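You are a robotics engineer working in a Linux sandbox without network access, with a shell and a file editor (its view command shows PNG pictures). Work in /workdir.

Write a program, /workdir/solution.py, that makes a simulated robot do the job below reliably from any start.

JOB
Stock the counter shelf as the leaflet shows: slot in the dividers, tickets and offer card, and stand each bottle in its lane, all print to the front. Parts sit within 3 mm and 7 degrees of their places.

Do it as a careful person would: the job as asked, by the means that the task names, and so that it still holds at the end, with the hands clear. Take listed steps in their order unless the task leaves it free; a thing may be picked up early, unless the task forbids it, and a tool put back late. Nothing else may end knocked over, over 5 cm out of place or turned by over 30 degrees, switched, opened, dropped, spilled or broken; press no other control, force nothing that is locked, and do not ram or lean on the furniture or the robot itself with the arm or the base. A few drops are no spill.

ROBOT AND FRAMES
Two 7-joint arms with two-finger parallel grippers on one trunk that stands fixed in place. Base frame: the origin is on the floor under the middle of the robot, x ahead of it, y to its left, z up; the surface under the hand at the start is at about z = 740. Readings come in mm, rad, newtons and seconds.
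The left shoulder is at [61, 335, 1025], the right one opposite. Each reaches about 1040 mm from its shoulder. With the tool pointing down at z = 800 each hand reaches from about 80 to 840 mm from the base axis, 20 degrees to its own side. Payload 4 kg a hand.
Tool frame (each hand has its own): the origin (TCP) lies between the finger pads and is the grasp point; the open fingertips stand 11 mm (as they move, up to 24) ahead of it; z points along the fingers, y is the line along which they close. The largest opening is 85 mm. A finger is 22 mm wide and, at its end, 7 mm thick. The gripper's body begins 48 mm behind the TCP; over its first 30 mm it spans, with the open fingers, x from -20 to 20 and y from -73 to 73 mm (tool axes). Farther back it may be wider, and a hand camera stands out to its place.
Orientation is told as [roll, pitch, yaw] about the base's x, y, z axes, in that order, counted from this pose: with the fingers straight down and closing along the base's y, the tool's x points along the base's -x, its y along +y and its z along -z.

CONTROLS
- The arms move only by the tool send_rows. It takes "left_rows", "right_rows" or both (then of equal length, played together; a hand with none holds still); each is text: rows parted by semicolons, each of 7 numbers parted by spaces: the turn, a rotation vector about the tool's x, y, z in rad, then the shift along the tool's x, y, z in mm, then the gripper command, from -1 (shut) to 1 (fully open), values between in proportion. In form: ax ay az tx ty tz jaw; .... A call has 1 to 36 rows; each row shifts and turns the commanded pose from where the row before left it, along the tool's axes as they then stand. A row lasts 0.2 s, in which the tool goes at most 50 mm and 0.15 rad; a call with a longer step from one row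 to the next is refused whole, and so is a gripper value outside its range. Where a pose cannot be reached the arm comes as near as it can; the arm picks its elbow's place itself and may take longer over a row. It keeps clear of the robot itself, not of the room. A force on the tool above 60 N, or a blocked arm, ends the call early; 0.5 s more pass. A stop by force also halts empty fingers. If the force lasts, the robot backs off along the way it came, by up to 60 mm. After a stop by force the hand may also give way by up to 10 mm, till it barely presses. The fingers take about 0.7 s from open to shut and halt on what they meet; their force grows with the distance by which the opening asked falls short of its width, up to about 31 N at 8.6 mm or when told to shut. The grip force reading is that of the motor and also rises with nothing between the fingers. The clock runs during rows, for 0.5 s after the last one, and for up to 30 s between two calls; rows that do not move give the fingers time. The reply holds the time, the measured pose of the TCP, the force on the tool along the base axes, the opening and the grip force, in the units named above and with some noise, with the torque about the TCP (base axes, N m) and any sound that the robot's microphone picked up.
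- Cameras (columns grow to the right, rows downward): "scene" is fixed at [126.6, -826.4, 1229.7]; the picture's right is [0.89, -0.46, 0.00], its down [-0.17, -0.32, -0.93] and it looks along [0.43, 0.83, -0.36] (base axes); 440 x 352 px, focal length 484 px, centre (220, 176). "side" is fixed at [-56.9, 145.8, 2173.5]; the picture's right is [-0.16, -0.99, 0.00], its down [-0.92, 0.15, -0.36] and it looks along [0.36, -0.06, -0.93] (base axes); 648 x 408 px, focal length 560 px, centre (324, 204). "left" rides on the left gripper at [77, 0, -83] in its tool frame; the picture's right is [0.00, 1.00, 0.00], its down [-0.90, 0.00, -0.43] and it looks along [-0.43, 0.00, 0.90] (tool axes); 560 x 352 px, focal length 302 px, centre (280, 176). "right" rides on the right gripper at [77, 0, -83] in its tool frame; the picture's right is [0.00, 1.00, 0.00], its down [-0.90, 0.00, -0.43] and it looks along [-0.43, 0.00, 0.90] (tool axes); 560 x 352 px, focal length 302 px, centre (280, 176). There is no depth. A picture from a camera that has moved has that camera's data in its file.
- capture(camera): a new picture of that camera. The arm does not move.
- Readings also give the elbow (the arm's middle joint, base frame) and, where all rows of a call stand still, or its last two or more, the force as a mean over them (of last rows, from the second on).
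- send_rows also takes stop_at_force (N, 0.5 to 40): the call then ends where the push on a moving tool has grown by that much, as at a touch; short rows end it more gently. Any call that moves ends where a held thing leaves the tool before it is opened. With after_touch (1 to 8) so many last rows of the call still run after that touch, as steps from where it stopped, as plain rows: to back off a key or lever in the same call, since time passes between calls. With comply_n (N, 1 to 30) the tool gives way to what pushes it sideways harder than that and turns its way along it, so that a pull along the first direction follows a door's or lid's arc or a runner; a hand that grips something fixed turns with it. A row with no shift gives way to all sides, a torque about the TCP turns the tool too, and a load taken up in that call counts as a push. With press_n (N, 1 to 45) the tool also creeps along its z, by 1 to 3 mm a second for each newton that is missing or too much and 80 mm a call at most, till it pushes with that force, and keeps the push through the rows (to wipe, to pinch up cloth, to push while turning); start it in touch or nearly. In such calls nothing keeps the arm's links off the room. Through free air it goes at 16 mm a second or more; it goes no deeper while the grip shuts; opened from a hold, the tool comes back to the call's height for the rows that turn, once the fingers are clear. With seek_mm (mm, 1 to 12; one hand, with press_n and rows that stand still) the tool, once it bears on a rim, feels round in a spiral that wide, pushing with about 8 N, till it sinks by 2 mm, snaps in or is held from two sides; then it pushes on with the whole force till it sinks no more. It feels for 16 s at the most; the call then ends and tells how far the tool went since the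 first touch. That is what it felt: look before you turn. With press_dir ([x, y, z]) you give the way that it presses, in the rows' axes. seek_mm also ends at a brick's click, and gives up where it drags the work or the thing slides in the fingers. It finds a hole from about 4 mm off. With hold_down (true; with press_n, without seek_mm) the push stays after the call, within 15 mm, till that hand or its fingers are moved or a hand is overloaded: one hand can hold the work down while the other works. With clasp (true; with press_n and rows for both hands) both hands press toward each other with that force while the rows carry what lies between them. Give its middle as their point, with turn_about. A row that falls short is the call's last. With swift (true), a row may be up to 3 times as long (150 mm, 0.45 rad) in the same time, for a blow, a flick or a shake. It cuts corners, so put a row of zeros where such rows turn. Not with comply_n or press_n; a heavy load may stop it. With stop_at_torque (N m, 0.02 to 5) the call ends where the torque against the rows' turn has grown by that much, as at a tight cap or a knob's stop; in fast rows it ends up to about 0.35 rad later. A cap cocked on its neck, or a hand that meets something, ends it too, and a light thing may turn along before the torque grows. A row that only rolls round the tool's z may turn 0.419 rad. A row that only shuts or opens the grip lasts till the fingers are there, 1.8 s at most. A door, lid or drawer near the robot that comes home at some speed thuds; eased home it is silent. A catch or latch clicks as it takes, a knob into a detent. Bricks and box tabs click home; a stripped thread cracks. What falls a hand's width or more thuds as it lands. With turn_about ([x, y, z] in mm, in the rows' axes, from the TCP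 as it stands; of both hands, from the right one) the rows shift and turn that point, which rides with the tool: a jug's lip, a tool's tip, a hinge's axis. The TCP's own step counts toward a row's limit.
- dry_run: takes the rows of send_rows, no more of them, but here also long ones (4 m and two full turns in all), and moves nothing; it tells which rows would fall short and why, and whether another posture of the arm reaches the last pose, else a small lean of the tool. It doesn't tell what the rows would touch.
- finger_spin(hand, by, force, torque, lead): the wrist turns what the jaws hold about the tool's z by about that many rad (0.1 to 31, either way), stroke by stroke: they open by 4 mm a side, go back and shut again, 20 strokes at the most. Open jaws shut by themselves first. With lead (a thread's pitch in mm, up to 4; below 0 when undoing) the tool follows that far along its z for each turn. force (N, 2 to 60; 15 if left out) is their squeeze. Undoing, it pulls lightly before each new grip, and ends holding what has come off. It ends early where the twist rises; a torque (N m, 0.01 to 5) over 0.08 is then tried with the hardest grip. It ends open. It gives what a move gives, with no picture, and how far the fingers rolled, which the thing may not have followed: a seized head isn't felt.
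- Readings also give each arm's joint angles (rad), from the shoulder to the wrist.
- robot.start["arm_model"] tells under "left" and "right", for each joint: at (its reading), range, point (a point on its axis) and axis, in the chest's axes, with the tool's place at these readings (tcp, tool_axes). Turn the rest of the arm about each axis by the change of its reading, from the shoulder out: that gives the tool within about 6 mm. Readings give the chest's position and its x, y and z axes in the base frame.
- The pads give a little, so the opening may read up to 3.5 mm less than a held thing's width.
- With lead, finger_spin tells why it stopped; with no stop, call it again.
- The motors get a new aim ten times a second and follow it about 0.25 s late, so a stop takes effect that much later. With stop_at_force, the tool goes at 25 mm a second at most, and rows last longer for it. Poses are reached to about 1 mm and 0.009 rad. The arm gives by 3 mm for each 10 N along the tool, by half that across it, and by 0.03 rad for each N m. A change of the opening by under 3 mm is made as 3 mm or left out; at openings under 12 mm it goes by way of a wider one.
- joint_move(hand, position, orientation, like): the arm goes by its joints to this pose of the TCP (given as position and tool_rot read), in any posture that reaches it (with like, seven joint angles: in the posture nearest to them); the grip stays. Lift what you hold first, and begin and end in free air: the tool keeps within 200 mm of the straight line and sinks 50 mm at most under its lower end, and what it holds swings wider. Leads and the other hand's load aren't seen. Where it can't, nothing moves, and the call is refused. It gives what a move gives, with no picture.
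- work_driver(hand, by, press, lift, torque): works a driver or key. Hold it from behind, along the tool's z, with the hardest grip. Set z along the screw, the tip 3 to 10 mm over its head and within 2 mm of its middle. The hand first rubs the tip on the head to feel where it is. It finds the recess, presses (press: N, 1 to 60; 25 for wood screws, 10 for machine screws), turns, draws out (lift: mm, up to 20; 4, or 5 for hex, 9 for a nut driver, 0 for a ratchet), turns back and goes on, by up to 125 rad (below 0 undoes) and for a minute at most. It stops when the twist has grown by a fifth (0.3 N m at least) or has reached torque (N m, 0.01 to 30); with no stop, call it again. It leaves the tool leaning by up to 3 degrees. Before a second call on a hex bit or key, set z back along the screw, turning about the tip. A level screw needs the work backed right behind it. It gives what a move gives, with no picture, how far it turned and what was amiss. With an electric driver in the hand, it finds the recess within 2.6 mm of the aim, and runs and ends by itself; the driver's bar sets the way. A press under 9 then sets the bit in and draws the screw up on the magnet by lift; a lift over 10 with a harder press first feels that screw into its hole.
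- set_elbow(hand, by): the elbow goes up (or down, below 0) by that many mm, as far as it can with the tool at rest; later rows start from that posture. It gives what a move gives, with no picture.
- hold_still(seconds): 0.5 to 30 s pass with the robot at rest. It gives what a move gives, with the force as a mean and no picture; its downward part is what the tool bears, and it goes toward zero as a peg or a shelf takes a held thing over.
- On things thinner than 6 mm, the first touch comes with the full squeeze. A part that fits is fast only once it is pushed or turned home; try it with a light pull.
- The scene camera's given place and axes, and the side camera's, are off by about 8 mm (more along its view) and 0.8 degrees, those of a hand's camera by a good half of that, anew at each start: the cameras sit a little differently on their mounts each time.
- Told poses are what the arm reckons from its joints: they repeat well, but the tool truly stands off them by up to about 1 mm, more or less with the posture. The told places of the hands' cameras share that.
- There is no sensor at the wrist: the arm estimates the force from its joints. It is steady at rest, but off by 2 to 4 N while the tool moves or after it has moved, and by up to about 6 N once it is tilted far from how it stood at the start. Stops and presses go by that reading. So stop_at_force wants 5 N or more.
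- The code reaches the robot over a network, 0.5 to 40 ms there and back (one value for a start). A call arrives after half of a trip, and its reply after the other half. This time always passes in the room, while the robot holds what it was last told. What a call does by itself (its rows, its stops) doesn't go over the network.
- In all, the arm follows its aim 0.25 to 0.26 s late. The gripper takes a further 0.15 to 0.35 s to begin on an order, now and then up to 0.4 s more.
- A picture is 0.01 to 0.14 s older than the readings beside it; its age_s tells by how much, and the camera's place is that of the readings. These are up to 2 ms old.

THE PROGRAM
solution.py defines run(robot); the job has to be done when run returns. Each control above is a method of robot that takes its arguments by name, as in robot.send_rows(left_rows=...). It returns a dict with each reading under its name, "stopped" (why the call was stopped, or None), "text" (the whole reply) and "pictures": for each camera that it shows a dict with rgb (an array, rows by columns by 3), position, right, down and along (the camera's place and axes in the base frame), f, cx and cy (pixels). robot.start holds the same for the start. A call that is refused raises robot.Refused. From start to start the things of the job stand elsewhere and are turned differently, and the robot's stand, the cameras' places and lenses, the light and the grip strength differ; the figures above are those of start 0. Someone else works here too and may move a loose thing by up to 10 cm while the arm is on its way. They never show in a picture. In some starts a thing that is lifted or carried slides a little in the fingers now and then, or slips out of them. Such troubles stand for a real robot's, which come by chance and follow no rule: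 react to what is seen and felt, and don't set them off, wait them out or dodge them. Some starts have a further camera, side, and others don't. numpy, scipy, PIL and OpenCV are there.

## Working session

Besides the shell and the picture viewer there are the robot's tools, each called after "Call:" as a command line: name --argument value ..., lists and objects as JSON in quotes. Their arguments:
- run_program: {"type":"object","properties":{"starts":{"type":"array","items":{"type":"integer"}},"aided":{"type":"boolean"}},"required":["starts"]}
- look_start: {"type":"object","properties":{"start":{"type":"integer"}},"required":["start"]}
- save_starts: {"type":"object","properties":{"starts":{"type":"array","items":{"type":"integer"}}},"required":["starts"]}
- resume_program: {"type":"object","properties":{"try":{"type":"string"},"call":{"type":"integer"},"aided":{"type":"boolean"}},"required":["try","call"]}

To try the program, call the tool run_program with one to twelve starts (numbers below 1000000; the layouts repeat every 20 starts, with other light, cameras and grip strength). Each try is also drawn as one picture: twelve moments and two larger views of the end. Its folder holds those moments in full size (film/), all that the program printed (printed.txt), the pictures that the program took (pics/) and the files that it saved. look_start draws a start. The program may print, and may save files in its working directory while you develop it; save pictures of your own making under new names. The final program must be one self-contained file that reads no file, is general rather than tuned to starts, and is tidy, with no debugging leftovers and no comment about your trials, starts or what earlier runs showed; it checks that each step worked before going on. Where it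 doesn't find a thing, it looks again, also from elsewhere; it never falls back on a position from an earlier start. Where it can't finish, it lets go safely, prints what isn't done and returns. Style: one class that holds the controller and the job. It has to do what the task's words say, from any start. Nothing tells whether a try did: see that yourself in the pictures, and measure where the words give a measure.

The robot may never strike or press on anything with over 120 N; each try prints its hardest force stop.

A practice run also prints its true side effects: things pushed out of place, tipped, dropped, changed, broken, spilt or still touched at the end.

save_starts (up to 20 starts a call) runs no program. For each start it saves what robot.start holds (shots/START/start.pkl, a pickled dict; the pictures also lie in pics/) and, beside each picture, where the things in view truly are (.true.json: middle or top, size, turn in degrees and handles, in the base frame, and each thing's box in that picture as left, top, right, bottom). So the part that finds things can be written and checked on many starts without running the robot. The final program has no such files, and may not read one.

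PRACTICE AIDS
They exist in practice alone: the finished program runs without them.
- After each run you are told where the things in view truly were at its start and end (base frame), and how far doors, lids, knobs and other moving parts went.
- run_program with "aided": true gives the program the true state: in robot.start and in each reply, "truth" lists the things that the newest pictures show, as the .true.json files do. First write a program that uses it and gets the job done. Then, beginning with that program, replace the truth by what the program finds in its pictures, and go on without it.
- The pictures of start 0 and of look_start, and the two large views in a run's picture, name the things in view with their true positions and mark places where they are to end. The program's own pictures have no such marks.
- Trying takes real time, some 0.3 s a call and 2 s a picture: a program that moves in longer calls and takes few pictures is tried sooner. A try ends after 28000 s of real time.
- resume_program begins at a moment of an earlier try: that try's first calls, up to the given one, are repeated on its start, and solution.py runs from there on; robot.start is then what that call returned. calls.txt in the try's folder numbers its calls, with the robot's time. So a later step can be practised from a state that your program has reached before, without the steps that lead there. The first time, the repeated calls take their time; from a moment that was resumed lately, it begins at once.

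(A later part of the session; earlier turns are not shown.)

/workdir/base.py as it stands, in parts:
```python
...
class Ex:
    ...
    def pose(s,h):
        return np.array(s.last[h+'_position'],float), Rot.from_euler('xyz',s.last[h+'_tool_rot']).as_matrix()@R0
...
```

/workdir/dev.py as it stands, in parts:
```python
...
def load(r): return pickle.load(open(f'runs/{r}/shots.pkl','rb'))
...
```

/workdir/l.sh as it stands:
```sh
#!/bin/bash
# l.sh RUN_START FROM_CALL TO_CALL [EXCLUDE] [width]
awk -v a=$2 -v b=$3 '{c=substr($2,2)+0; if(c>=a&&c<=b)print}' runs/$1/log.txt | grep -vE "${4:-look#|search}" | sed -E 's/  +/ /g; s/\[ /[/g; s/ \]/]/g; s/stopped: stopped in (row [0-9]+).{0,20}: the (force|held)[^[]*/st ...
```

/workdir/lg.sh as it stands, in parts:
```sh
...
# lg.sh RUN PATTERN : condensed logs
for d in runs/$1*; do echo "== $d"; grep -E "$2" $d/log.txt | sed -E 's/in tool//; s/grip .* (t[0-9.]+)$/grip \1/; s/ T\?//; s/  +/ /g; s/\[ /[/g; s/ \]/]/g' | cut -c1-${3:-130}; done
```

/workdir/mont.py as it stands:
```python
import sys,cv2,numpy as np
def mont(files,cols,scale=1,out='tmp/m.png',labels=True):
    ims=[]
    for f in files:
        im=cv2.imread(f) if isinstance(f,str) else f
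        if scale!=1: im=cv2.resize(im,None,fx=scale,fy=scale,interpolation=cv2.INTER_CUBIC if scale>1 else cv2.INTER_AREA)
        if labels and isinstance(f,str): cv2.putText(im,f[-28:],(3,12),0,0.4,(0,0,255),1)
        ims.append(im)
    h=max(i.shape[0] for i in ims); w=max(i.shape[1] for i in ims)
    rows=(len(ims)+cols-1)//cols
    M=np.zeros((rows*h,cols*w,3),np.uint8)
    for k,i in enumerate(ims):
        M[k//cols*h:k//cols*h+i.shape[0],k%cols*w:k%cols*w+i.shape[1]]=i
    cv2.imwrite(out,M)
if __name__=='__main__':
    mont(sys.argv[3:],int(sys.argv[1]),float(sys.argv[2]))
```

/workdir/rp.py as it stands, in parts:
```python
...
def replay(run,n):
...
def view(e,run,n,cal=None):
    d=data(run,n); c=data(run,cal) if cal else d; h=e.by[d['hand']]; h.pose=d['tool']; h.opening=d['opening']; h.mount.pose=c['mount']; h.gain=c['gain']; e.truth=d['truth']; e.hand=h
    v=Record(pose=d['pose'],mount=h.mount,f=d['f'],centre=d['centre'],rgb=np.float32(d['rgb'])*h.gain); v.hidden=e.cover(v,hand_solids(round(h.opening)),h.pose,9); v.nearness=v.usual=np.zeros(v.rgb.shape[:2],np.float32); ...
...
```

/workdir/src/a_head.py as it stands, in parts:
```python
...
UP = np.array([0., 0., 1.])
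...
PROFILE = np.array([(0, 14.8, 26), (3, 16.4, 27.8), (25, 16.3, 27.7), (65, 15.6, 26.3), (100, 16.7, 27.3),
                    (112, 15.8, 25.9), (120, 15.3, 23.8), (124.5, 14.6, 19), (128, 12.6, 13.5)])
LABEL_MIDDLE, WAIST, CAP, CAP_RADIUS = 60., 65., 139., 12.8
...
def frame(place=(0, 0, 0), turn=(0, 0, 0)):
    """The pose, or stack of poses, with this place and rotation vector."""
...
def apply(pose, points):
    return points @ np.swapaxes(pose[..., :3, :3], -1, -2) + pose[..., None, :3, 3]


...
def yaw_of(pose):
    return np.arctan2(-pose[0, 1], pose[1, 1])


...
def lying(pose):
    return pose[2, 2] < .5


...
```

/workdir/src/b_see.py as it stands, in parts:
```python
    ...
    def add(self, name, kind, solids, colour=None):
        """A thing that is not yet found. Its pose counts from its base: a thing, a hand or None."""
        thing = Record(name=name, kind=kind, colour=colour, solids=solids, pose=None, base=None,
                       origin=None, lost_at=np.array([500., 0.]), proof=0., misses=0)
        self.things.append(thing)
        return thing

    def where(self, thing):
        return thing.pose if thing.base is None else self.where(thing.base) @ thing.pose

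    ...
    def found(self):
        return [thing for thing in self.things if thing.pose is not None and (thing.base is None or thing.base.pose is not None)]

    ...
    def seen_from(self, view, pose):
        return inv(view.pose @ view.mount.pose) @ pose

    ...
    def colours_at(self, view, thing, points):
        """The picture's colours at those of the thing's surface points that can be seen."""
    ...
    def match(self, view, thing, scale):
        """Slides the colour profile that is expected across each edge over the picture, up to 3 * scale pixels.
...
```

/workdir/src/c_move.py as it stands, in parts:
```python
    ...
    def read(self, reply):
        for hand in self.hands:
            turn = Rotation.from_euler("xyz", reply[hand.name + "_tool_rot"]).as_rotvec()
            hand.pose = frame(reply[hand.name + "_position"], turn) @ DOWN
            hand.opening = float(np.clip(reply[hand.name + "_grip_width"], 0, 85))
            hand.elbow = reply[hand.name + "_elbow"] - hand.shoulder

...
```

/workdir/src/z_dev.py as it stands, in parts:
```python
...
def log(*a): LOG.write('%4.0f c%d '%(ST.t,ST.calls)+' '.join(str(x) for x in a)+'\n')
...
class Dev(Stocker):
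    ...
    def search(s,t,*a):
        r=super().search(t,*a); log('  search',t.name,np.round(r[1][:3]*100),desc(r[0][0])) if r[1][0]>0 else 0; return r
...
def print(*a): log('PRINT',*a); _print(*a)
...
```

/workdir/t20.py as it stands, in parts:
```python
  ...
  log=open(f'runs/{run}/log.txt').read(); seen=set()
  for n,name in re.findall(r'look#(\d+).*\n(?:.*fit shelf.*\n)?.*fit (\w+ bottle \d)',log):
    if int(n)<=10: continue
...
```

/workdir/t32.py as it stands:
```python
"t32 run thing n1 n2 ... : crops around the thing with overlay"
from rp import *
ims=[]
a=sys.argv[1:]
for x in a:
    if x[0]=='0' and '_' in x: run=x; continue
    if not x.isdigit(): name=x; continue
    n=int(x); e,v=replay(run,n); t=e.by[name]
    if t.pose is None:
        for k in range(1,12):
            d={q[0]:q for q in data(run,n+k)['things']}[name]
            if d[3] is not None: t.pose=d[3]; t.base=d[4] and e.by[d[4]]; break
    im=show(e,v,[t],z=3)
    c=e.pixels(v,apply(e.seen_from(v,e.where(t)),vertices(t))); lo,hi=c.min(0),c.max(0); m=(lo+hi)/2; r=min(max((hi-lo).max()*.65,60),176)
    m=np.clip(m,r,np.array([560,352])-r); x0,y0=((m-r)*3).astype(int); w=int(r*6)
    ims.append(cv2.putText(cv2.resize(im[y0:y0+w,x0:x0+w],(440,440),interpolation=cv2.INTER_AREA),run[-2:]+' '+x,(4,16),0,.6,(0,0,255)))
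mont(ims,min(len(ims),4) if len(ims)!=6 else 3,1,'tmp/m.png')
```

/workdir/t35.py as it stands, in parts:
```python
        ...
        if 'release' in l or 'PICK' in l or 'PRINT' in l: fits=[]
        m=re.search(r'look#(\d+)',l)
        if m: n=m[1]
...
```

```bash
cd /workdir && for s in 75 76; do echo == $s; grep -nE "DROP|LOCATE|TOUCH|TAKEN|EXAM|HANDED|PRINT|PICK" runs/033_start$s/log.txt | sed -E 's/  +/ /g; s/\[ /[/g' | tail -40 | cut -c1-150 | head -18; done
```

```text
== 75
397:1005 c553 PICK yellow bottle 2 yellow right 0.07 [431.7 -273.7 883.1] y84.1 t0.0 grip [-3.1 -0.8 16.8] y-165.0 t11.2
412:1052 c581 PICK red bottle 9 red left 0.22 [327.2 274.3 760.4] y-94.2 t90.0 grip [-12.1 0. -69.6] y180.0 t70.0
419:1100 c607 PICK red bottle 9 red left 0.44 [331.6 333.9 882.5] y-100.0 t0.0 grip [-3.1 0.8 16.8] y165.0 t11.2
434:1150 c637 PICK red bottle 8 red left 0.19 [417.2 395.5 760.5] y85.9 t90.0 grip [-12.1 0. -69.6] y180.0 t70.0
441:1209 c662 PICK red bottle 8 red left 0.41 [412.9 335.9 882.6] y-100.0 t0.0 grip [-3.2 0. 16.8] y180.0 t11.2
453:1230 c685 PRINT Setback: the left hand cannot make room
463:1247 c693 EXAMINE left 25.6 True [-0.5 -0.3 0.5] [-0.2 -0.1 -0.2] T? #90
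523:1366 c753 LOCATE blue bottle 5 blue [386.7 -108.4 758.4] y-95.9 t90.5 slope 11 Terr [0.2 -0.5 0.2] 0 tt90 #99
527:1404 c763 PRINT Setback: the fingers met something at the blue bottle 5
572:1446 c782 LOCATE blue bottle 5 blue [386.6 -109.1 758.2] y-95.9 t90.6 slope 12 Terr [0.1 -1.2 0.1] 0 tt90 #106
576:1486 c792 PRINT Setback: the fingers met something at the blue bottle 5
620:1527 c811 LOCATE blue bottle 5 blue [386.6 -110. 758.7] y-95.8 t90.5 slope 11 Terr [0.1 -1.1 0.5] 0 tt90 #113
623:1568 c820 TOUCH right gap 0 tilt 0 at [0.4 0.1 1.2] F [-1.9, -0.5, 3.4] Terr [0. 3.2 -0. ] 0 tt90
658:1620 c843 LOCATE blue bottle 5 blue [384.5 -130. 758.5] y-94.9 t90.4 slope 12 Terr [-0.2 -1.1 0.4] 0 tt90 #120
662:1662 c853 PRINT Setback: the fingers met something at the blue bottle 5
703:1703 c872 LOCATE blue bottle 5 blue [384.9 -132.2 758.8] y-95.2 t90.5 slope 9 Terr [0.3 -0.3 0.7] -0 tt90 #127
707:1746 c885 PRINT Setback: the fingers met something at the blue bottle 5
746:1797 c908 LOCATE blue bottle 5 blue [385.3 -134.7 758.9] y-94.9 t90.5 slope 8 Terr [-0.5 -0.8 0.8] 0 tt90 #134
== 76
548:1543 c732 TOUCH left gap 63 tilt 15 at [-0.9 0.5 3.1] F [-0.1, 3.5, 2.4] T?
549:1547 c734 TAKEN (53.3, 21.5) 53.3 True
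558:1567 c742 EXAMINE left 53.3 True [-0.1 1. -0.1] [-0. -0.8 -0.7] T? #125
559:1612 c759 HANDED right 25.1 [-4.5 -4.5 17.4] y-135.0 t22.5
570:1634 c771 EXAMINE right 25.1 True [2. 0.6 -0.5] [-0.5 -0.3 0.4] T? #127
582:1680 c794 PICK blue bottle 0 blue right 0.11 [511.7 -220. 882.3] y-171.5 t0.0 grip [-2.4 -8.9 17.1] y-105.0 t33.8
597:1742 c826 PICK green bottle 6 green right 0.11 [680.1 -227.2 882.8] y-33.6 t0.1 grip [-8.9 -2.4 17.1] y-165.0 t33.8
612:1797 c856 PICK yellow bottle 2 yellow right 0.09 [595.1 -230.1 882.4] y131.8 t0.1 grip [-6.1 1.6 17.4] y165.0 t22.5
627:1849 c884 PICK red bottle 3 red left 0.21 [436.5 305.4 760.7] y-92.0 t90.0 grip [-12.7 0. -71.8] y180.0 t80.0
634:1904 c913 PICK red bottle 3 red left 0.43 [438.6 365.1 882.7] y-100.0 t0.0 grip [-8.9 2.4 17.1] y165.0 t33.8
649:1953 c940 PICK red bottle 9 red left 0.20 [522.7 429.6 761. ] y87.9 t90.0 grip [-12.1 0. -69.6] y180.0 t70.0
656:2011 c965 PICK red bottle 9 red left 0.35 [520.5 369.9 883. ] y-100.0 t0.0 grip [-6.1 1.6 17.4] y165.0 t22.5
679:2105 c1011 PICK blue bottle 5 blue right 0.04 [616.2 -319.2 883. ] y-162.5 t0.0 grip [3.1 -0.8 16.8] y-15.0 t11.2
686:2142 c1035 PICK blue bottle 5 blue right 0.04 [616.9 -318.9 883. ] y-120.0 t0.0 grip [-6.5 -6.5 17.1] y-135.0 t33.8
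710:2231 c1080 PICK green bottle 1 green right 0.09 [512.6 -329.5 882.8] y76.8 t0.0 grip [-8.9 -2.4 17.1] y-165.0 t33.8
725:2284 c1107 PICK green bottle 1 green left 0.14 [605.8 103.1 887.3] y11.0 t0.0 grip [-6.4 0. 17.4] y180.0 t22.5
750:2388 c1160 PICK yellow bottle 7 yellow right 0.02 [688.6 -304.6 883. ] y52.8 t0.1 grip [-6.4 0. 17.4] y180.0 t22.5
774:2457 c1197 PICK yellow bottle 7 yellow right 0.03 [612.3 36. 887. ] y-173.8 t0.0 grip [6.1 1.6 17.4] y15.0 t22.5
```

```bash
cd /workdir && ./l.sh 033_start76 1135 1235 "search|fit shelf|stop" 140 | head -60; ./l.sh 033_start75 662 693 "search|fit" 250
```

```text
c1135 LOWER 0.3 Terr [-0.1 0.7 0.6] 0 tt0
c1135 release [-20.4 68.5 147.3] y-0.1 t0.2 F [-1.5, 5.4, -1.2] Terr [-0.1 0.7 0.6] 0 tt0
c1141 look#173 left [601.9 101.5 986.] y21.7 t0.3 w 40.0 q [0.2 0.8 -0.5 1. 0.3 1.4 2.2] model -2.2 s0.51
c1141 fit green bottle 1 171/265 b0.63 d [0.1 -0.7 0.] [0. 0. 0.3] Terr [-1.2 0.6 0.4] -0 tt0
c1141 INSPECT green bottle 1 True [0.1 -0.7 0.] [0. 0. 0.3] Terr [-1.2 0.6 0.4] -0 tt0 real 4865 cpu 287
c1148 look#174 right [672. -284.2 976.9] y-128.0 t17.4 w 40.0 q [0. 0.7 -0.3 1.2 0.5 1.1 0.5] model 0.4 s0.25
c1148 fit yellow bottle 7 200/270 b0.70 d [-0.1 -0.7 0.4] [0. 0. 0.5]
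c1152 look#175 right [670.9 -327.6 975.7] y52.5 t17.1 w 40.0 q [-0.1 0.7 0. 1.2 -0.3 1.2 -2.] model -2.2 s0.42
c1152 fit yellow bottle 7 219/239 b0.88 d [1.2 -0.1 0.3] [0. -0. 0.5]
c1156 look#176 right [670.3 -284.8 977.6] y-126.9 t17.3 w 40.0 q [0. 0.7 -0.3 1.2 0.5 1.1 0.5] model 0.5 s0.24
c1156 fit yellow bottle 7 192/267 b0.68 d [-1.1 0. 0.2] [0. 0. -0.6]
c1160 look#177 right [670.7 -328. 976.1] y52.7 t17.2 w 40.0 q [-0.1 0.7 0. 1.2 -0.3 1.2 -2.] model -2.2 s0.41
c1160 fit yellow bottle 7 215/240 b0.86 d [1.4 0.1 0.1] [0. -0. 0.4]
c1160 label flipped yellow bottle 7 0.02
c1160 PICK yellow bottle 7 yellow right 0.02 [688.6 -304.6 883.] y52.8 t0.1 grip [-6.4 0. 17.4] y180.0 t22.5
c1164 look#178 right [684.8 -309.2 955.7] y-127.5 t22.5 w 40.0 q [-0.5 0.8 -0.7 1.2 0.2 1. 0.8] model 1.0 s0.22
c1164 fit yellow bottle 7 114/178 b0.58 d [1.4 -0.4 -0.1] [-0. -0. 0.]
c1172 held w 25.7
c1175 look#179 right [607.3 34. 1083.2] y-173.7 t22.3 w 25.7 q [0.5 0.6 -0.4 1. 0.5 1.3 -0.7] model -0.7 s0.56
c1180 look#180 right [607.9 34.6 972.] y-173.7 t22.4 w 25.7 q [0.5 0.7 -0.3 1.2 0.5 1. -0.9] model -0.9 s0.27
c1182 LOWER -0.3
c1182 release [-20.4 0. 146.7] y-0.2 t0.2 F [-0.8, -0.3, -1.9]
c1188 look#181 right [584.6 39.7 980.5] y-8.9 t17.2 w 40.0 q [0.4 0.8 -0.9 1.1 0.9 1.4 1.8] model 2.0 s0.43
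c1188 fit yellow bottle 7 96/282 b0.28 d [-0.7 0.5 -0.] [-0. 0. 1.2]
c1191 look#182 right [455.6 64.3 986.8] y-29.4 t17.1 w 40.0 q [0.4 0.6 -0.9 1.5 0.8 1.1 1.2] model 1.4 s0.00
c1194 look#183 right [560.5 80.9 1025.2] y-102.0 t17.0 w 40.0 q [0.4 0.7 -0.7 1.1 0.5 1.2 0.4] model 0.5 s0.43
c1194 fit yellow bottle 7 119/361 b0.29 d [0.1 0.3 -0.2] [-0. 0. 0.5] [613.4 36.1 886.8] y6.9 t0.0
c1194 fit yellow bottle 7 190/271 b0.66 d [-0.1 -4.9 2.2] [-0. -0. -29.8] [613.2 36.1 886.9] y-173.6 t0.0
c1197 look#184 right [582.8 41.1 980.2] y-8.5 t17.0 w 40.0 q [0.4 0.8 -0.8 1.1 0.9 1.4 1.9] model 2.0 s0.43
c1197 fit yellow bottle 7 153/208 b0.71 d [0.8 -0.1 0.] [0. -0. -0.2]
c1197 INSPECT yellow bottle 7 False [-0.8 0.5 -0.1] [0. 0.1 179.8] real 5126 cpu 295
c1197 PICK yellow bottle 7 yellow right 0.03 [612.3 36. 887.] y-173.8 t0.0 grip [6.1 1.6 17.4] y15.0 t22.5
c1200 look#185 right [606.8 33.8 960.7] y-158.8 t22.5 w 40.0 q [0.4 0.7 -0.4 1.3 0.5 0.9 -0.6] model -0.6 s0.17
c1200 fit yellow bottle 7 64/224 b0.24 d [-0.2 -0.1 -0.] [-0. 0. -0.]
c1200 fit yellow bottle 7 72/227 b0.28 d [-0.2 -0.1 -0.] [-0. -0. -1.8]
c1203 look#186 right [447.2 82.8 978.] y-15.6 t17.3 w 40.0 q [0.5 0.8 -0.9 1.3 0.9 1.4 1.4] model 1.6 s0.17
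c1206 look#187 right [560.2 79.6 1026.] y-101.7 t16.9 w 40.0 q [0.4 0.7 -0.7 1.1 0.6 1.2 0.4] model 0.5 s0.43
c1206 fit yellow bottle 7 188/274 b0.65 d [0.5 -0.4 0.] [0. -0. -0.4] [613. 35.9 887.1] y-174.2 t0.1
c1206 PRINT Setback: the yellow bottle 7 is not as it was
c1206 PICK yellow bottle 7 yellow right 0.03 [613. 35.9 887.1] y-174.2 t0.1 grip [6.1 1.6 17.4] y15.0 t22.5
c1209 look#188 right [607.5 33.9 960.5] y-159.5 t22.7 w 40.0 q [0.4 0.7 -0.4 1.3 0.5 0.9 -0.6] model -0.6 s0.16
c1209 fit yellow bottle 7 75/230 b0.30 d [-0.5 0.1 -0.] [-0. 0. -0.]
c1209 fit yellow bottle 7 81/229 b0.32 d [-0.4 0.1 0.] [-0. 0. -2.7]
c1212 look#189 right [444.4 71.3 977.9] y-11.9 t17.1 w 40.0 q [0.5 0.7 -1. 1.4 0.9 1.4 1.5] model 1.7 s0.08
c1215 look#190 right [556.8 76.7 1025.6] y-98.0 t17.2 w 40.0 q [0.3 0.7 -0.8 1.1 0.6 1.2 0.4] model 0.6 s0.40
c1215 fit yellow bottle 7 198/281 b0.67 d [-0. -0. -0.1] [0. -0. 0.3] [613. 35.9 887.] y-174.0 t0.1
c1215 PRINT Setback: the yellow bottle 7 is not as it was
c1215 PICK yellow bottle 7 yellow right 0.03 [613. 35.9 887.] y-174.0 t0.1 grip [6.1 1.6 17.4] y15.0 t22.5
c1218 look#191 right [607.2 34.2 960.8] y-159.3 t22.2 w 40.0 q [0.4 0.7 -0.4 1.3 0.5 0.9 -0.6] model -0.6 s0.18
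c1218 fit yellow bottle 7 69/228 b0.26 d [-0.6 0.3 -0.] [0. 0. -0.]
c1218 fit yellow bottle 7 69/226 b0.25 d [-0.6 0.3 0.] [-0. 0. -3.9]
c1221 look#192 right [467.9 105.5 986.2] y-44.7 t17.4 w 40.0 q [0.5 0.7 -0.8 1.2 0.8 1.3 1.] model 1.1 s0.23
c1224 look#193 right [619.5 40.3 1034.2] y-146.4 t17.2 w 40.0 q [0.3 0.7 -0.6 0.9 0.4 1.3 -0.2] model -0.1 s0.57
c1224 fit yellow bottle 7 154/317 b0.40 d [-0.4 -0. -0.3] [-0. -0. 0.1] [613.4 36. 886.7] y-173.8 t0.1
c1224 PRINT Setback: the yellow bottle 7 is not as it was
c1224 PICK yellow bottle 7 yellow right 0.03 [613.4 36. 886.7] y-173.8 t0.1 grip [6.1 1.6 17.4] y15.0 t22.5
c1227 look#194 right [607.5 32.8 960.] y-158.8 t22.6 w 40.0 q [0.4 0.7 -0.5 1.3 0.6 0.9 -0.6] model -0.6 s0.16
c1227 fit yellow bottle 7 70/227 b0.27 d [-0. 0.2 0.1] [-0. 0. -0.]
c1227 fit yellow bottle 7 77/226 b0.29 d [0. 0.2 0.1] [-0. 0. -2.8]
c1230 look#195 right [461.3 87.3 986.7] y-37.8 t17.1 w 40.0 q [0.4 0.7 -0.9 1.3 0.9 1.3 1.] model 1.2 s0.11
c662 PICK red bottle 8 red left 0.41 [412.9 335.9 882.6] y-100.0 t0.0 grip [-3.2 0. 16.8] y180.0 t11.2
c666 look#88 left [412.5 339.3 955.] y79.9 t11.0 w 40.3 q [2.4 -0.3 2.5 1.9 -0. 1. 1.9] model -1.8 s0.12
c674 held w 25.6
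c675 DRY left hand would fall short: row 25, 26, 27, 28, 29, 30 (row 25: joint 1 at its end (1 is at the shoulder); short by 12.0 mm and 0.052 rad; another posture of the arm reaches the last pose)
c676 DRY left hand would fall short: row 28, 29, 30 (row 28: joint 1 at its end (1 is at the shoulder); short by 40.0 mm and 0.0 rad; another posture of the arm reaches the last pose)
c677 DRY left hand would fall short: row 28, 29, 30 (row 28: joint 1 at its end (1 is at the shoulder); short by 43.0 mm and 0.017 rad; another posture of the arm reaches the last pose)
c678 DRY left hand would fall short: row 28, 29, 30 (row 28: joint 1 at its end (1 is at the shoulder); short by 37.0 mm and 0.0 rad; another posture of the arm reaches the last pose)
c679 DRY left hand would fall short: row 28, 29, 30 (row 28: joint 1 at its end (1 is at the shoulder); short by 48.0 mm and 0.052 rad; another posture of the arm reaches the last pose)
c680 DRY left hand would fall short: row 28, 29, 30 (row 28: joint 1 at its end (1 is at the shoulder); short by 40.0 mm and 0.0 rad; another posture of the arm reaches the last pose)
c681 DRY left hand would fall short: row 14, 15, 16, 17, 18, 19, 20, 21, 22, 23, 24, 25, 26, 27, 28, 29, 30 (row 14: joint 1 at its end (1 is at the shoulder); short by 23.0 mm and 0.017 rad; another posture of the arm reaches the last pose)
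c682 DRY left hand would fall short: row 28, 29, 30 (row 28: joint 1 at its end (1 is at the shoulder); short by 44.0 mm and 0.0 rad; another posture of the arm reaches the last pose)
c685 PRINT Setback: the left hand cannot make room
c692 look#89 right [502.3 -185.9 1028.6] y-101.8 t86.0 w 85.0 q [-0.8 0.9 -0.6 1.9 -1.1 1.3 1.8] model 1.8 s0.18
c693 look#90 left [493.5 18.3 1071.1] y-72.2 t31.4 w 25.6 q [2.9 -0.5 2.3 1.5 -0.1 1.1 -2.4] model 2.3 s0.48
c693 EXAMINE left 25.6 True [-0.5 -0.3 0.5] [-0.2 -0.1 -0.2] #90
```

```bash
cd /workdir && cat > solution.py <<'E'
def run(robot):
    print({k:v for k,v in robot.start.items() if 'grip' in k or 'force' in k or k=='stopped'})
E
```

```text
(no output)
```

Call:
resume_program --try "033_start74" --call 657 --aided true

```text
start 74: the program ran to its end; ended at 1212 s after 0 calls; force stops 0; side effects: small dish is still touched; picture: runs/034_start74/film.png
truly, at the start (base frame, mm): counter shelf middle [557.0, 57.0, 827.0], turned -80.0 degrees; shelf divider middle [332.0, 202.0, 776.0], turned -89.0 degrees; shelf divider middle [370.0, 203.0, 776.0], turned -89.0 degrees; shelf divider middle [334.0, 100.0, 776.0], turned -89.0 degrees; shelf divider middle [372.0, 101.0, 776.0], turned -89.0 degrees; shelf ticket middle [376.0, -81.0, 768.0], turned -89.0 degrees; shelf ticket middle [337.0, -2.0, 768.0], turned -89.0 degrees; shelf ticket middle [413.0, -41.0, 768.0], turned -89.0 degrees; shelf ticket middle [338.0, -82.0, 768.0], turned -89.0 degrees; shelf ticket middle [375.0, -1.0, 768.0], turned -89.0 degrees; special offer card middle [409.0, 152.0, 787.0], turned -89.0 degrees; small toilet gel bottle middle [428.0, -210.0, 819.0], turned 79.0 degrees; small toilet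 gel bottle middle [517.0, -311.0, 819.0], turned 116.0 degrees; small floor cleaner bottle middle [432.0, -300.0, 819.0], turned 156.0 degrees; small floor cleaner bottle middle [592.0, -207.0, 819.0], turned -119.0 degrees; small dish liquid bottle middle [507.0, -215.0, 819.0], turned 46.0 degrees
truly, at the end (base frame, mm): counter shelf middle [557.0, 57.0, 827.0], turned -80.0 degrees; shelf divider middle [575.0, -44.0, 776.0], turned 10.0 degrees; shelf divider middle [538.0, 157.0, 776.0], turned 10.0 degrees; shelf divider middle [562.0, 23.0, 776.0], turned 10.0 degrees; shelf divider middle [550.0, 90.0, 776.0], turned 10.0 degrees; shelf ticket middle [467.0, 179.0, 768.0], turned -80.0 degrees; shelf ticket middle [480.0, 111.0, 768.0], turned -80.0 degrees; shelf ticket middle [492.0, 45.0, 768.0], turned -80.0 degrees; shelf ticket middle [516.0, -89.0, 768.0], turned -80.0 degrees; shelf ticket middle [504.0, -23.0, 768.0], turned -80.0 degrees; special offer card middle [409.0, 152.0, 787.0], turned -89.0 degrees; small toilet gel bottle middle [553.0, 192.0, 823.0], turned -80.0 degrees; small toilet gel bottle middle [516.0, -311.0, 819.0], turned 116.0 degrees; small floor cleaner bottle middle [432.0, -303.0, 819.0], turned 159.0 degrees; small floor cleaner bottle middle [565.0, 126.0, 823.0], turned -80.0 degrees; small dish liquid bottle middle [509.0, -46.0, 1038.0], turned 23.0 degrees
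{'stopped': None, 'left_ft_force': [2.2, 1.0, -0.4], 'left_mean force': [2.09, 0.99, -0.17], 'left_grip_width': 25.4, 'left_gripper_force': 45.0, 'right_ft_force': [0.4, 0.2, 1.3], 'right_mean force': [0.75, 0.19, 1.06], 'right_grip_width': 55.0, 'right_gripper_force': 44.4}
```

```bash
cd /workdir && export OMP_NUM_THREADS=1 OPENBLAS_NUM_THREADS=1; python t32.py 033_start76 "yellow bottle 7" 174 175 177 178 181 183 184 185
```

```text
(no output)
```

View /workdir/tmp/m.png

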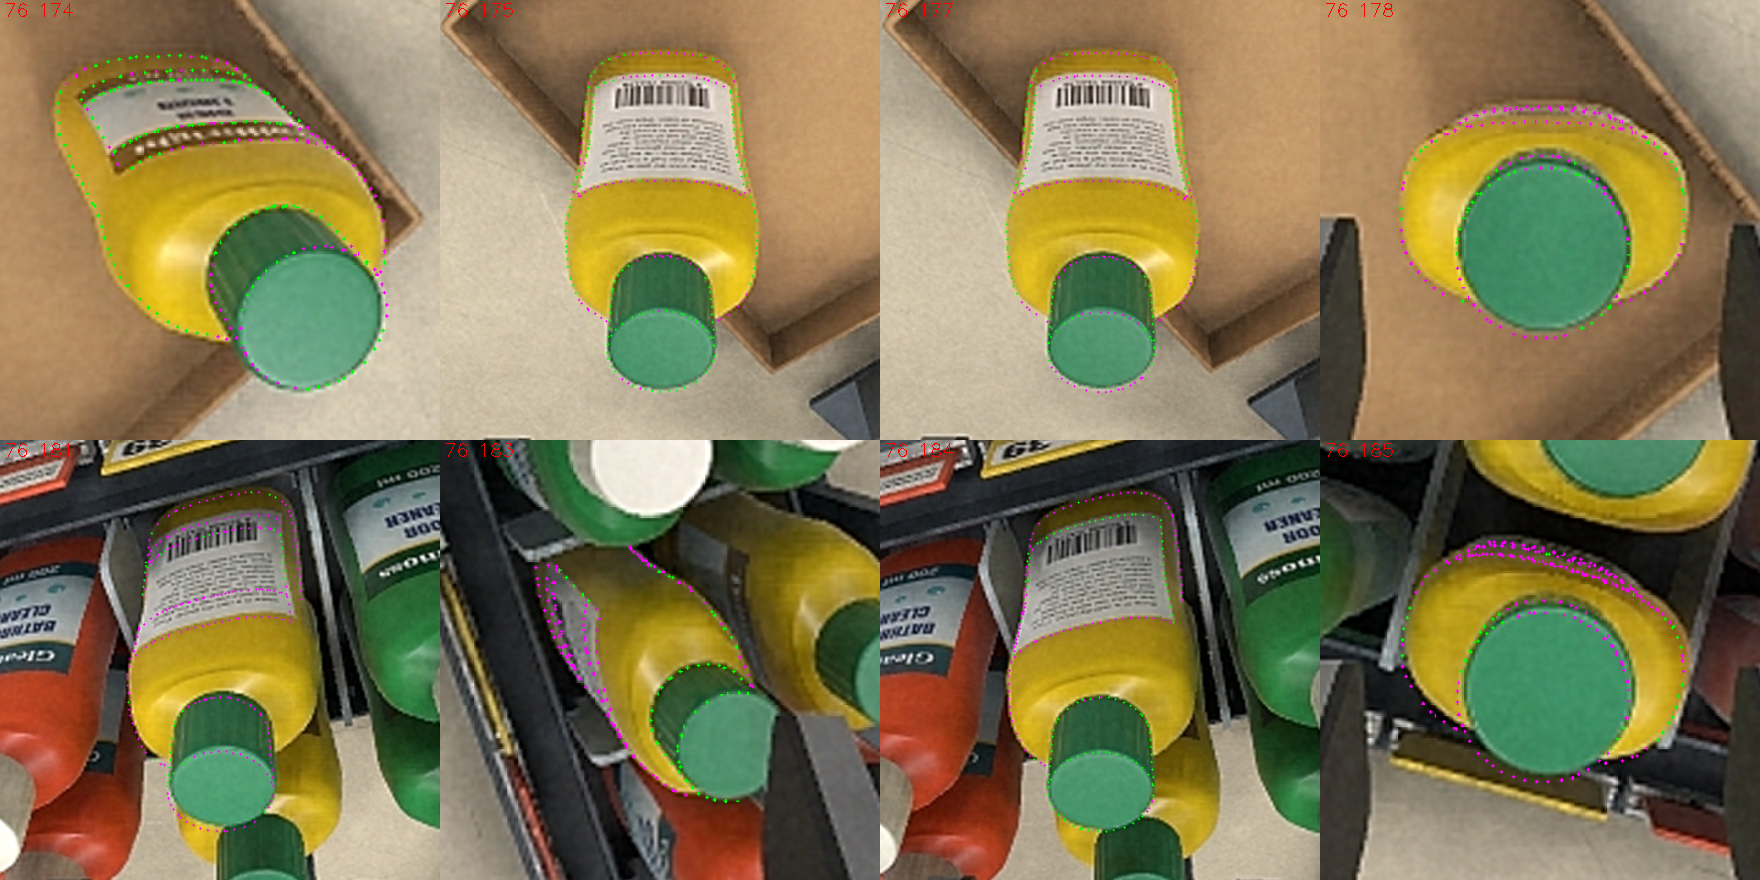

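```bash
cd /workdir && export OMP_NUM_THREADS=1 OPENBLAS_NUM_THREADS=1; cat > t36.py <<'E'
"label classifiers"
from rp import *
import os
out=[]
for run in sorted(glob.glob('runs/03[1-3]_*')):
    r=os.path.basename(run); N=len(glob.glob(run+'/v/*'))
    L=open(run+'/log.txt').read().split('\n'); import re
    cur=None; want={}
    for l in L:
        m=re.search(r'look#(\d+)',l)
        if m: cur=int(m[1])
        m=re.search(r'fit (\w+ bottle \d)',l)
        if m and cur>10: want.setdefault(cur,set()).add(m[1])
    for n in list(range(1,11))+sorted(want):
        if n>=N: continue
        try:
            e,_=replay(r,max(n+1,11)); v=view(e,r,n,max(n,11))
        except Exception as x: continue
        for b in e.found():
            if b.kind!='bottle' or (n>10 and b.name not in want[n]) or b.base in e.hands: continue
            P=e.where(b); c=apply(P,np.array([[0,0,75-CAP]]))[0]
            T=[x for x in e.truth if 'bottle' in x['name'] and norm(c-x['centre'])<4]
            if T and not lying(P): right=abs((np.degrees(yaw_of(P))-T[0]['yaw']-90+180)%360-180)<90
            elif b.colour=='red': right=True
            else: continue
            if not right: b.pose=b.pose@frame(turn=np.pi*UP)
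            eye=inv(e.seen_from(v,e.where(b)))[:3,3]+(0,0,CAP-80); side=np.sign(eye[0]); facing=abs(eye[0])/norm(eye)
            if facing<.2: continue
            def col(ys,zs): 
                return e.colours_at(v,b,[(side*(np.interp(z,PROFILE[:,0],PROFILE[:,1])+.5)*(1-(abs(y)/27)**2.74)**.365,y,z-CAP) for y in ys for z in zs])
            band=col(range(-12,13,3),(84,88,92)); mid=col(range(-12,13,3),(52,58,64,70)); wide=col(range(-20,21,2),(83,85,87,89,91,93,95)); near=col(range(-20,21,2),(64,66,68,70,72,74,76))
            if min(len(band),len(mid))<=16: continue
            res=[]
            for k in range(2):
                p,_,s,w=e.match(v,b,1); res+=[((w>0)&(abs(s)<1.5)).sum(),w.sum(),len(w)]; b.pose=b.pose@frame(turn=np.pi*UP)
            out.append(dict(run=r,n=n,name=b.name,colour=b.colour,side=side,facing=facing,dist=norm(eye),band=band,mid=mid,wide=wide,near=near,res=res,lying=lying(P)))
pickle.dump(out,open('tmp/lab.pkl','wb')); print(len(out))
E
time timeout 570 python t36.py; ./l.sh 033_start63 0 5000 "search|fit shelf|stop|look#" 120 | tail -22
```

```text
1547
c1589 fit blue bottle 0 47/175 b0.24 d [0.2 -0.9 0.] [0. -0. -1.5] Terr [0.4 -0.7 0.] -2 tt0
c1595 fit blue bottle 0 177/298 b0.57 d [0. 0.3 0.2] [0. 0. 0.] [469.9 93.4 887.2] y12.8 t0.0 Terr [-0. 0.4 0.2] -0 tt0
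c1598 fit blue bottle 0 42/172 b0.21 d [0.1 -0.3 0.] [-0. -0. 2.3] Terr [0.1 0.3 0.1] 2 tt0
c1604 fit blue bottle 0 134/280 b0.46 d [0.1 -0.2 0.1] [0. 0. -0.7] [470.1 93.5 887.2] y12.2 t0.0 Terr [0.1 0.5 0.2] -1 
c1604 INSPECT blue bottle 0 False [0.9 0.1 0.1] [0. 0. -0.8] Terr [0.1 0.5 0.2] -1 tt0 real 5561 cpu 254
c1604 PICK blue bottle 0 blue left 0.11 [470.1 93.5 887.2] y12.2 t0.0 grip [0. 0. 15.1] y180.0 t0.0
c1607 fit blue bottle 0 90/136 b0.57 d [0.3 0.3 0.] [0. -0. -0.] Terr [0.2 0.9 0.2] -1 tt0
c1615 held w 25.7 Terr [0.2 1.1 -0.1] -1 tt0
c1628 LOWER 0.1 Terr [0.4 0.9 0.3] -0 tt1
c1628 release [-21.4 136.6 147.1] y-0.3 t0.3 F [1.7, -0.6, -0.5] Terr [0.4 0.9 0.3] -0 tt1
c1634 fit blue bottle 0 46/161 b0.22 d [-0.9 -1.4 -0.] [0. -0. -1.8] Terr [0.9 -0.7 0.1] -3 tt0
c1640 fit blue bottle 0 162/282 b0.54 d [-1.2 0. -0.3] [0. 0. 0.7] [468.3 92.7 886.8] y13.6 t0.0 Terr [0.3 0.7 -0.2] -0 
c1643 fit blue bottle 0 32/174 b0.17 d [0.5 -1. 0.] [0. -0. 1.3] Terr [0.9 0.1 -0.2] 1 tt0
c1649 fit blue bottle 0 193/306 b0.57 d [0.1 -0.5 -0.] [0. 0. 0.2] [468.4 92.5 886.8] y13.8 t0.0 Terr [0.4 0.5 -0.2] -0 
c1652 fit blue bottle 0 48/170 b0.22 d [0.2 -1. 0.] [0. -0. -3.9] Terr [0.7 -0.5 -0.3] -4 tt0
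c1658 fit blue bottle 0 204/304 b0.59 d [0.5 0.3 -0.2] [0. 0. -0.2] [468.6 92.8 886.5] y13.6 t0.0 Terr [0.6 0.8 -0.5] -0
c1661 fit blue bottle 0 47/171 b0.24 d [-0.1 -1.3 0.] [0. -0. -2.8] Terr [0.8 -0.2 -0.5] -3 tt0
c1667 fit blue bottle 0 237/334 b0.66 d [0. -0.3 -0.2] [-0. 0. -0.2] [468.7 92.7 886.3] y13.4 t0.0 Terr [0.8 0.7 -0.7] -
c1667 INSPECT blue bottle 0 False [-0.6 -0.5 -0.7] [0. 0. 0.4] Terr [0.8 0.7 -0.7] -1 tt0 real 5741 cpu 263
c1667 PRINT Stopped, as there were too many setbacks. Not done: blue bottle, green bottle, yellow bottle, card.
c1673 FINAL d0.9 d1.0 d1.4 d0.7 t1.5 t0.8 t0.6 t1.5 t1.3 b? b? b(0.3,-0.6|0) b(-0.1,-1.1|0) b(0.8,-0.8|0) b? b? b(-0.7,-
c1673 END real 5754
real	5m21.562s
user	5m10.137s
sys	0m2.875s
```

```bash
cd /workdir && export OMP_NUM_THREADS=1; cat > t37.py <<'E'
import pickle,numpy as np
np.set_printoptions(precision=2,suppress=True,linewidth=170)
D=pickle.load(open('tmp/lab.pkl','rb'))
P=np.percentile
F={'old':lambda d:P(d['band'].sum(1),30)/P(d['mid'].sum(1),65),
 'min50':lambda d:P(d['wide'].min(1),50)/P(d['near'].min(1),70),
 'min45/60':lambda d:P(d['wide'].min(1),45)/P(d['near'].min(1),60),
 'mean':lambda d:d['wide'].min(1).mean()/d['near'].min(1).mean(),
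 'edge':lambda d:d['res'][1]/(d['res'][2]+20)-d['res'][4]/(d['res'][5]+20),
}
for name,f in F.items():
    print(name)
    for c in ('blue','green','yellow','red'):
        o=[]
        for side in (-1,1):
            x=[f(d) for d in D if d['colour']==c and d['side']==side and d['facing']>.3 and len(d['near'])>30]
            o.append('%3d %s'%(len(x),P(x,[0,3,25,50,75,97,100])))
        print('  %-6s'%c,*o)
E
python t37.py
```

```text
old
  blue   111 [0.2  0.21 0.3  0.43 0.53 0.96 1.11] 108 [0.38 0.47 0.82 0.88 0.93 1.1  1.22]
  green  128 [0.19 0.21 0.3  0.38 0.5  0.92 1.02]  90 [0.3  0.4  0.82 0.9  0.95 1.15 1.53]
  yellow  41 [0.35 0.36 0.39 0.42 0.52 0.77 1.03] 107 [0.48 0.66 0.79 0.87 0.93 1.1  1.18]
  red    729 [0.24 0.29 0.34 0.4  0.52 0.7  0.99]  78 [0.41 0.47 0.56 0.7  0.94 1.25 1.31]
min50
  blue   111 [0.2  0.24 0.41 0.5  0.63 1.   1.05] 108 [0.2  0.79 0.91 0.96 0.98 1.01 1.02]
  green  128 [0.18 0.2  0.31 0.4  0.52 0.99 1.01]  90 [0.3  0.51 0.89 0.96 0.99 1.02 1.04]
  yellow  41 [0.17 0.23 0.36 0.41 0.51 0.65 0.99] 107 [0.15 0.8  0.91 0.95 0.98 1.03 1.28]
  red    729 [0.16 0.19 0.29 0.38 0.48 0.69 1.  ]  78 [0.34 0.39 0.48 0.67 0.99 1.   1.08]
min45/60
  blue   111 [0.17 0.23 0.37 0.47 0.59 0.98 1.07] 108 [0.19 0.68 0.92 0.97 1.   1.04 1.08]
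  green  128 [0.16 0.18 0.29 0.38 0.51 0.97 1.15]  90 [0.3  0.45 0.89 0.96 1.   1.04 1.17]
  yellow  41 [0.16 0.21 0.34 0.38 0.48 0.6  0.99] 107 [0.15 0.6  0.91 0.95 0.99 1.04 1.22]
  red    729 [0.16 0.18 0.27 0.37 0.48 0.7  1.01]  78 [0.33 0.34 0.42 0.64 0.99 1.01 1.09]
mean
  blue   111 [0.3  0.47 0.54 0.61 0.71 1.01 1.14] 108 [0.57 0.79 0.98 1.02 1.04 1.11 1.25]
  green  128 [0.37 0.4  0.48 0.53 0.63 1.04 1.29]  90 [0.43 0.62 0.94 1.   1.04 1.24 1.32]
  yellow  41 [0.38 0.41 0.52 0.54 0.6  0.76 0.97] 107 [0.18 0.72 0.95 0.99 1.03 1.08 1.29]
  red    729 [0.38 0.41 0.48 0.54 0.62 0.79 1.13]  78 [0.58 0.6  0.68 0.97 1.01 1.09 1.13]
edge
  blue   111 [-0.16 -0.11  0.03  0.09  0.11  0.16  0.18] 108 [-0.14 -0.1   0.03  0.21  0.33  0.41  0.44]
  green  128 [-0.16 -0.1   0.01  0.07  0.11  0.23  0.26]  90 [-0.13 -0.1  -0.02  0.06  0.28  0.37  0.43]
  yellow  41 [-0.12 -0.04  0.02  0.08  0.13  0.17  0.18] 107 [-0.12 -0.09  0.05  0.2   0.31  0.43  0.45]
  red    729 [-0.18 -0.03  0.06  0.13  0.16  0.21  0.28]  78 [-0.16 -0.14 -0.06 -0.02  0.32  0.39  0.45]
```

```bash
cd /workdir && export OMP_NUM_THREADS=1; cat > t37.py <<'E'
import pickle,numpy as np
np.set_printoptions(precision=2,suppress=True,linewidth=170)
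D=pickle.load(open('tmp/lab.pkl','rb'))
P=np.percentile
F={'old':lambda d:P(d['band'].sum(1),30)/P(d['mid'].sum(1),65),
 'min50':lambda d:P(d['wide'].min(1),50)/P(d['near'].min(1),70),
 'min40/60':lambda d:P(d['wide'].min(1),40)/P(d['near'].min(1),60),
 'sum40/60':lambda d:P(d['wide'].sum(1),40)/P(d['near'].sum(1),60),
}
ok=lambda d:d['facing']>.3 and min(len(d['near']),len(d['wide']))>90 
for name,f in F.items():
    print(name)
    for c in ('blue','green','yellow','red'):
        o=[]
        for side in (-1,1):
            x=[f(d) for d in D if d['colour']==c and d['side']==side and ok(d) and d['n']>10]
            o.append('%3d %s'%(len(x),P(x,[0,3,25,50,75,97,100])))
        print('  %-6s'%c,*o)
f=F['min40/60']
bad=[d for d in D if ok(d) and (f(d)-.75)*d['side']<0]
print(len(bad),sum(d['n']>10 for d in bad)); print([(d['run'][:3]+d['run'][-2:],d['n'],d['name'][0]+d['name'][-1],int(d['side']),round(f(d),2)) for d in bad if d['n']>10][:40])
E
python t37.py | sed 's/np.float[0-9]*//g'
```

```text
old
  blue    62 [0.2  0.21 0.26 0.43 0.51 0.68 0.69]  19 [0.69 0.69 0.79 0.82 0.88 0.98 1.08]
  green   59 [0.19 0.2  0.3  0.38 0.49 0.58 0.7 ]  13 [0.63 0.64 0.72 0.78 0.87 0.89 0.9 ]
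  yellow  29 [0.35 0.36 0.38 0.4  0.52 0.67 0.69]   8 [0.69 0.7  0.75 0.79 0.86 0.92 0.92]
  red    216 [0.26 0.29 0.37 0.46 0.56 0.74 0.99]  78 [0.41 0.47 0.56 0.7  0.94 1.25 1.31]
min50
  blue    62 [0.2  0.26 0.4  0.47 0.53 0.66 0.68]  19 [0.93 0.93 0.96 0.97 0.98 1.01 1.01]
  green   59 [0.18 0.21 0.32 0.39 0.46 0.56 0.6 ]  13 [0.94 0.95 0.97 0.99 0.99 1.01 1.02]
  yellow  29 [0.17 0.22 0.36 0.38 0.45 0.59 0.59]   8 [0.93 0.94 0.97 0.97 0.98 0.99 0.99]
  red    216 [0.18 0.21 0.36 0.42 0.51 0.85 1.  ]  78 [0.34 0.39 0.48 0.67 0.99 1.   1.08]
min40/60
  blue    62 [0.16 0.23 0.33 0.43 0.49 0.64 0.66]  19 [0.92 0.93 0.95 0.97 0.99 1.01 1.01]
  green   59 [0.16 0.17 0.29 0.33 0.42 0.52 0.58]  13 [0.95 0.95 0.96 0.98 0.99 1.01 1.01]
  yellow  29 [0.15 0.18 0.31 0.34 0.41 0.54 0.56]   8 [0.92 0.92 0.93 0.96 0.98 0.98 0.98]
  red    216 [0.16 0.19 0.33 0.41 0.48 0.74 0.98]  78 [0.29 0.3  0.36 0.59 0.95 1.   1.07]
sum40/60
  blue    62 [0.21 0.26 0.37 0.45 0.51 0.65 0.67]  19 [0.93 0.93 0.95 0.97 0.99 1.02 1.02]
  green   59 [0.22 0.23 0.34 0.38 0.46 0.55 0.61]  13 [0.94 0.95 0.96 0.98 0.99 1.01 1.01]
  yellow  29 [0.36 0.37 0.43 0.45 0.53 0.64 0.65]   8 [0.93 0.93 0.93 0.95 0.97 0.98 0.99]
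  red    216 [0.29 0.31 0.39 0.46 0.57 0.79 0.87]  78 [0.49 0.56 0.59 0.68 0.95 1.   1.07]
100 56
[('03141', 55, 'r9', -1, (0.92)), ('03142', 62, 'r4', -1, (0.85)), ('03150', 93, 'r3', -1, (0.91)), ('03152', 80, 'r4', -1, (0.98)), ('03158', 51, 'r4', -1, (0.91)), ('03256', 47, 'r8', 1, (0.3)), ('03256', 56, 'r4', 1, (0.57)), ('03256', 77, 'r3', 1, (0.57)), ('03257', 89, 'r4', 1, (0.7)), ('03257', 98, 'r9', 1, (0.6)), ('03260', 59, 'r4', 1, (0.52)), ('03260', 64, 'r3', 1, (0.62)), ('03260', 81, 'r8', 1, (0.4)), ('03261', 71, 'r8', 1, (0.37)), ('03261', 76, 'r4', 1, (0.63)), ('03261', 93, 'r3', 1, (0.35)), ('03263', 47, 'r4', 1, (0.54)), ('03263', 52, 'r3', 1, (0.31)), ('03264', 54, 'r4', 1, (0.41)), ('03264', 59, 'r8', 1, (0.41)), ('03264', 79, 'r3', 1, (0.3)), ('03265', 63, 'r8', 1, (0.42)), ('03265', 68, 'r3', 1, (0.7)), ('03266', 51, 'r4', 1, (0.56)), ('03266', 56, 'r9', 1, (0.4)), ('03266', 101, 'r3', 1, (0.34)), ('03267', 55, 'r4', 1, (0.31)), ('03267', 63, 'r8', 1, (0.34)), ('03267', 80, 'r3', 1, (0.31)), ('03268', 47, 'r8', 1, (0.35)), ('03268', 52, 'r4', 1, (0.62)), ('03268', 83, 'r3', 1, (0.33)), ('03269', 56, 'r8', 1, (0.73)), ('03269', 77, 'r3', 1, (0.71)), ('03362', 47, 'r8', 1, (0.52)), ('03362', 52, 'r4', 1, (0.32)), ('03363', 52, 'r3', 1, (0.42)), ('03363', 57, 'r4', 1, (0.32)), ('03370', 55, 'r8', 1, (0.35)), ('03370', 60, 'r3', 1, (0.61))]
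```

```bash
cd /workdir && python - <<'E'
import re,glob,numpy as np
for f in sorted(glob.glob('runs/033_*/log.txt')):
    o=[]
    for l in open(f):
        m=re.search(r'look#(\d+) (\w+) \[ *([-\d.]+) +([-\d.]+) +([-\d.]+) *\] y([-\d.]+) t([\d.]+).* q \[([^\]]*)\]',l)
        if m:
            q=np.array(m[8].split(),float)
            if abs(q[0])>1.9 or q[1]<0: o.append('%s%s(%.0f,%.0f|%.1f %.1f %.1f)'%(m[2][0],m[1],float(m[3]),float(m[4]),*q[:3]))
    print(f[9:16],len(o),*o[:7])
E
grep -hE "PRINT" runs/03[23]_*/log.txt | sed -E 's/.*PRINT //; s/(red|blue|green|yellow) //; s/ [0-9]+//' | sort | uniq -c | sort -rn | head -20
```

```text
start62 3 l78(381,338|-2.1 -0.2 -2.3) l79(420,-125|-1.8 -0.6 -2.6) l80(580,-87|-2.2 -0.8 -2.4)
start63 1 l85(394,277|2.4 -0.4 2.4)
start70 17 r69(505,184|-2.0 -0.5 -2.7) r70(506,186|-2.0 -0.6 -2.7) r71(492,170|-2.1 -0.7 -2.6) r72(582,-234|-2.6 -0.4 -2.7) r73(515,121|-2.0 -0.6 -2.6) r74(514,121|-2.0 -0.7 -2.6) r75(494,110|-2.1 -0.6 -2.6)
start71 4 l98(487,-113|-2.0 -0.6 -2.7) l99(484,-115|-1.9 -0.7 -2.6) l100(497,-91|-2.3 -0.8 -2.6) l110(391,351|2.3 -0.3 2.4)
start72 0
start73 37 l160(389,325|-1.6 -0.3 -1.6) l161(467,-144|-1.7 -0.7 -2.1) l162(468,-145|-1.7 -0.8 -2.2) l163(450,-130|-2.0 -0.6 -2.6) r226(415,-32|-1.6 -0.3 -1.9) r227(508,55|-2.0 -0.7 -2.3) r228(507,55|-2.0 -0.7 -2.3)
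start74 2 l62(266,262|0.4 -0.2 0.0) l66(306,261|-0.4 -0.1 -0.6)
start75 2 l88(412,339|2.4 -0.3 2.5) l90(494,18|2.9 -0.5 2.3)
start76 1 l31(436,11|-2.6 -0.6 -2.4)
start77 3 l83(364,420|2.1 -0.3 2.4) l120(269,173|-0.2 -0.2 -0.9) l122(269,173|-0.2 -0.2 -1.0)
     30 Setback: no finger gets at the card
     29 Setback: the fingers met something at the bottle
     19 Setback: dropped
     17 Setback: the left hand has lost its part
     14 Setback: the right hand missed the bottle
     14 Setback: the right hand has lost its part
     12 Setback: the bottle is not seen in the right hand
     12 Setback: the bottle is not as it was
      8 Setback: the divider is not seen in the right hand
      3 Setback: the right hand finds no way
      3 Setback: the left hand finds no way
      3 Setback: the left hand fell short by mm
      3 Setback: the bottle does not go into its place
      2 Stopped, as there were too many setbacks. Not done: card.
      2 Stopped, as there were too many setbacks. Not done: bottle, green bottle, yellow bottle, card.
      2 Setback: the ticket is not as it was
      2 Setback: the fingers missed the card
      2 Setback: the divider does not go into its place
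      1 Stopped, as there were too many setbacks. Not done: bottle, red bottle, red bottle, blue bottle, green bottle, yellow bottle, card.
      1 Stopped, as there were too many setbacks. Not done: bottle, red bottle, blue bottle, green bottle, yellow bottle, red bottle, red bottle, blue bottle, green bottle, yellow bottle, card.
```

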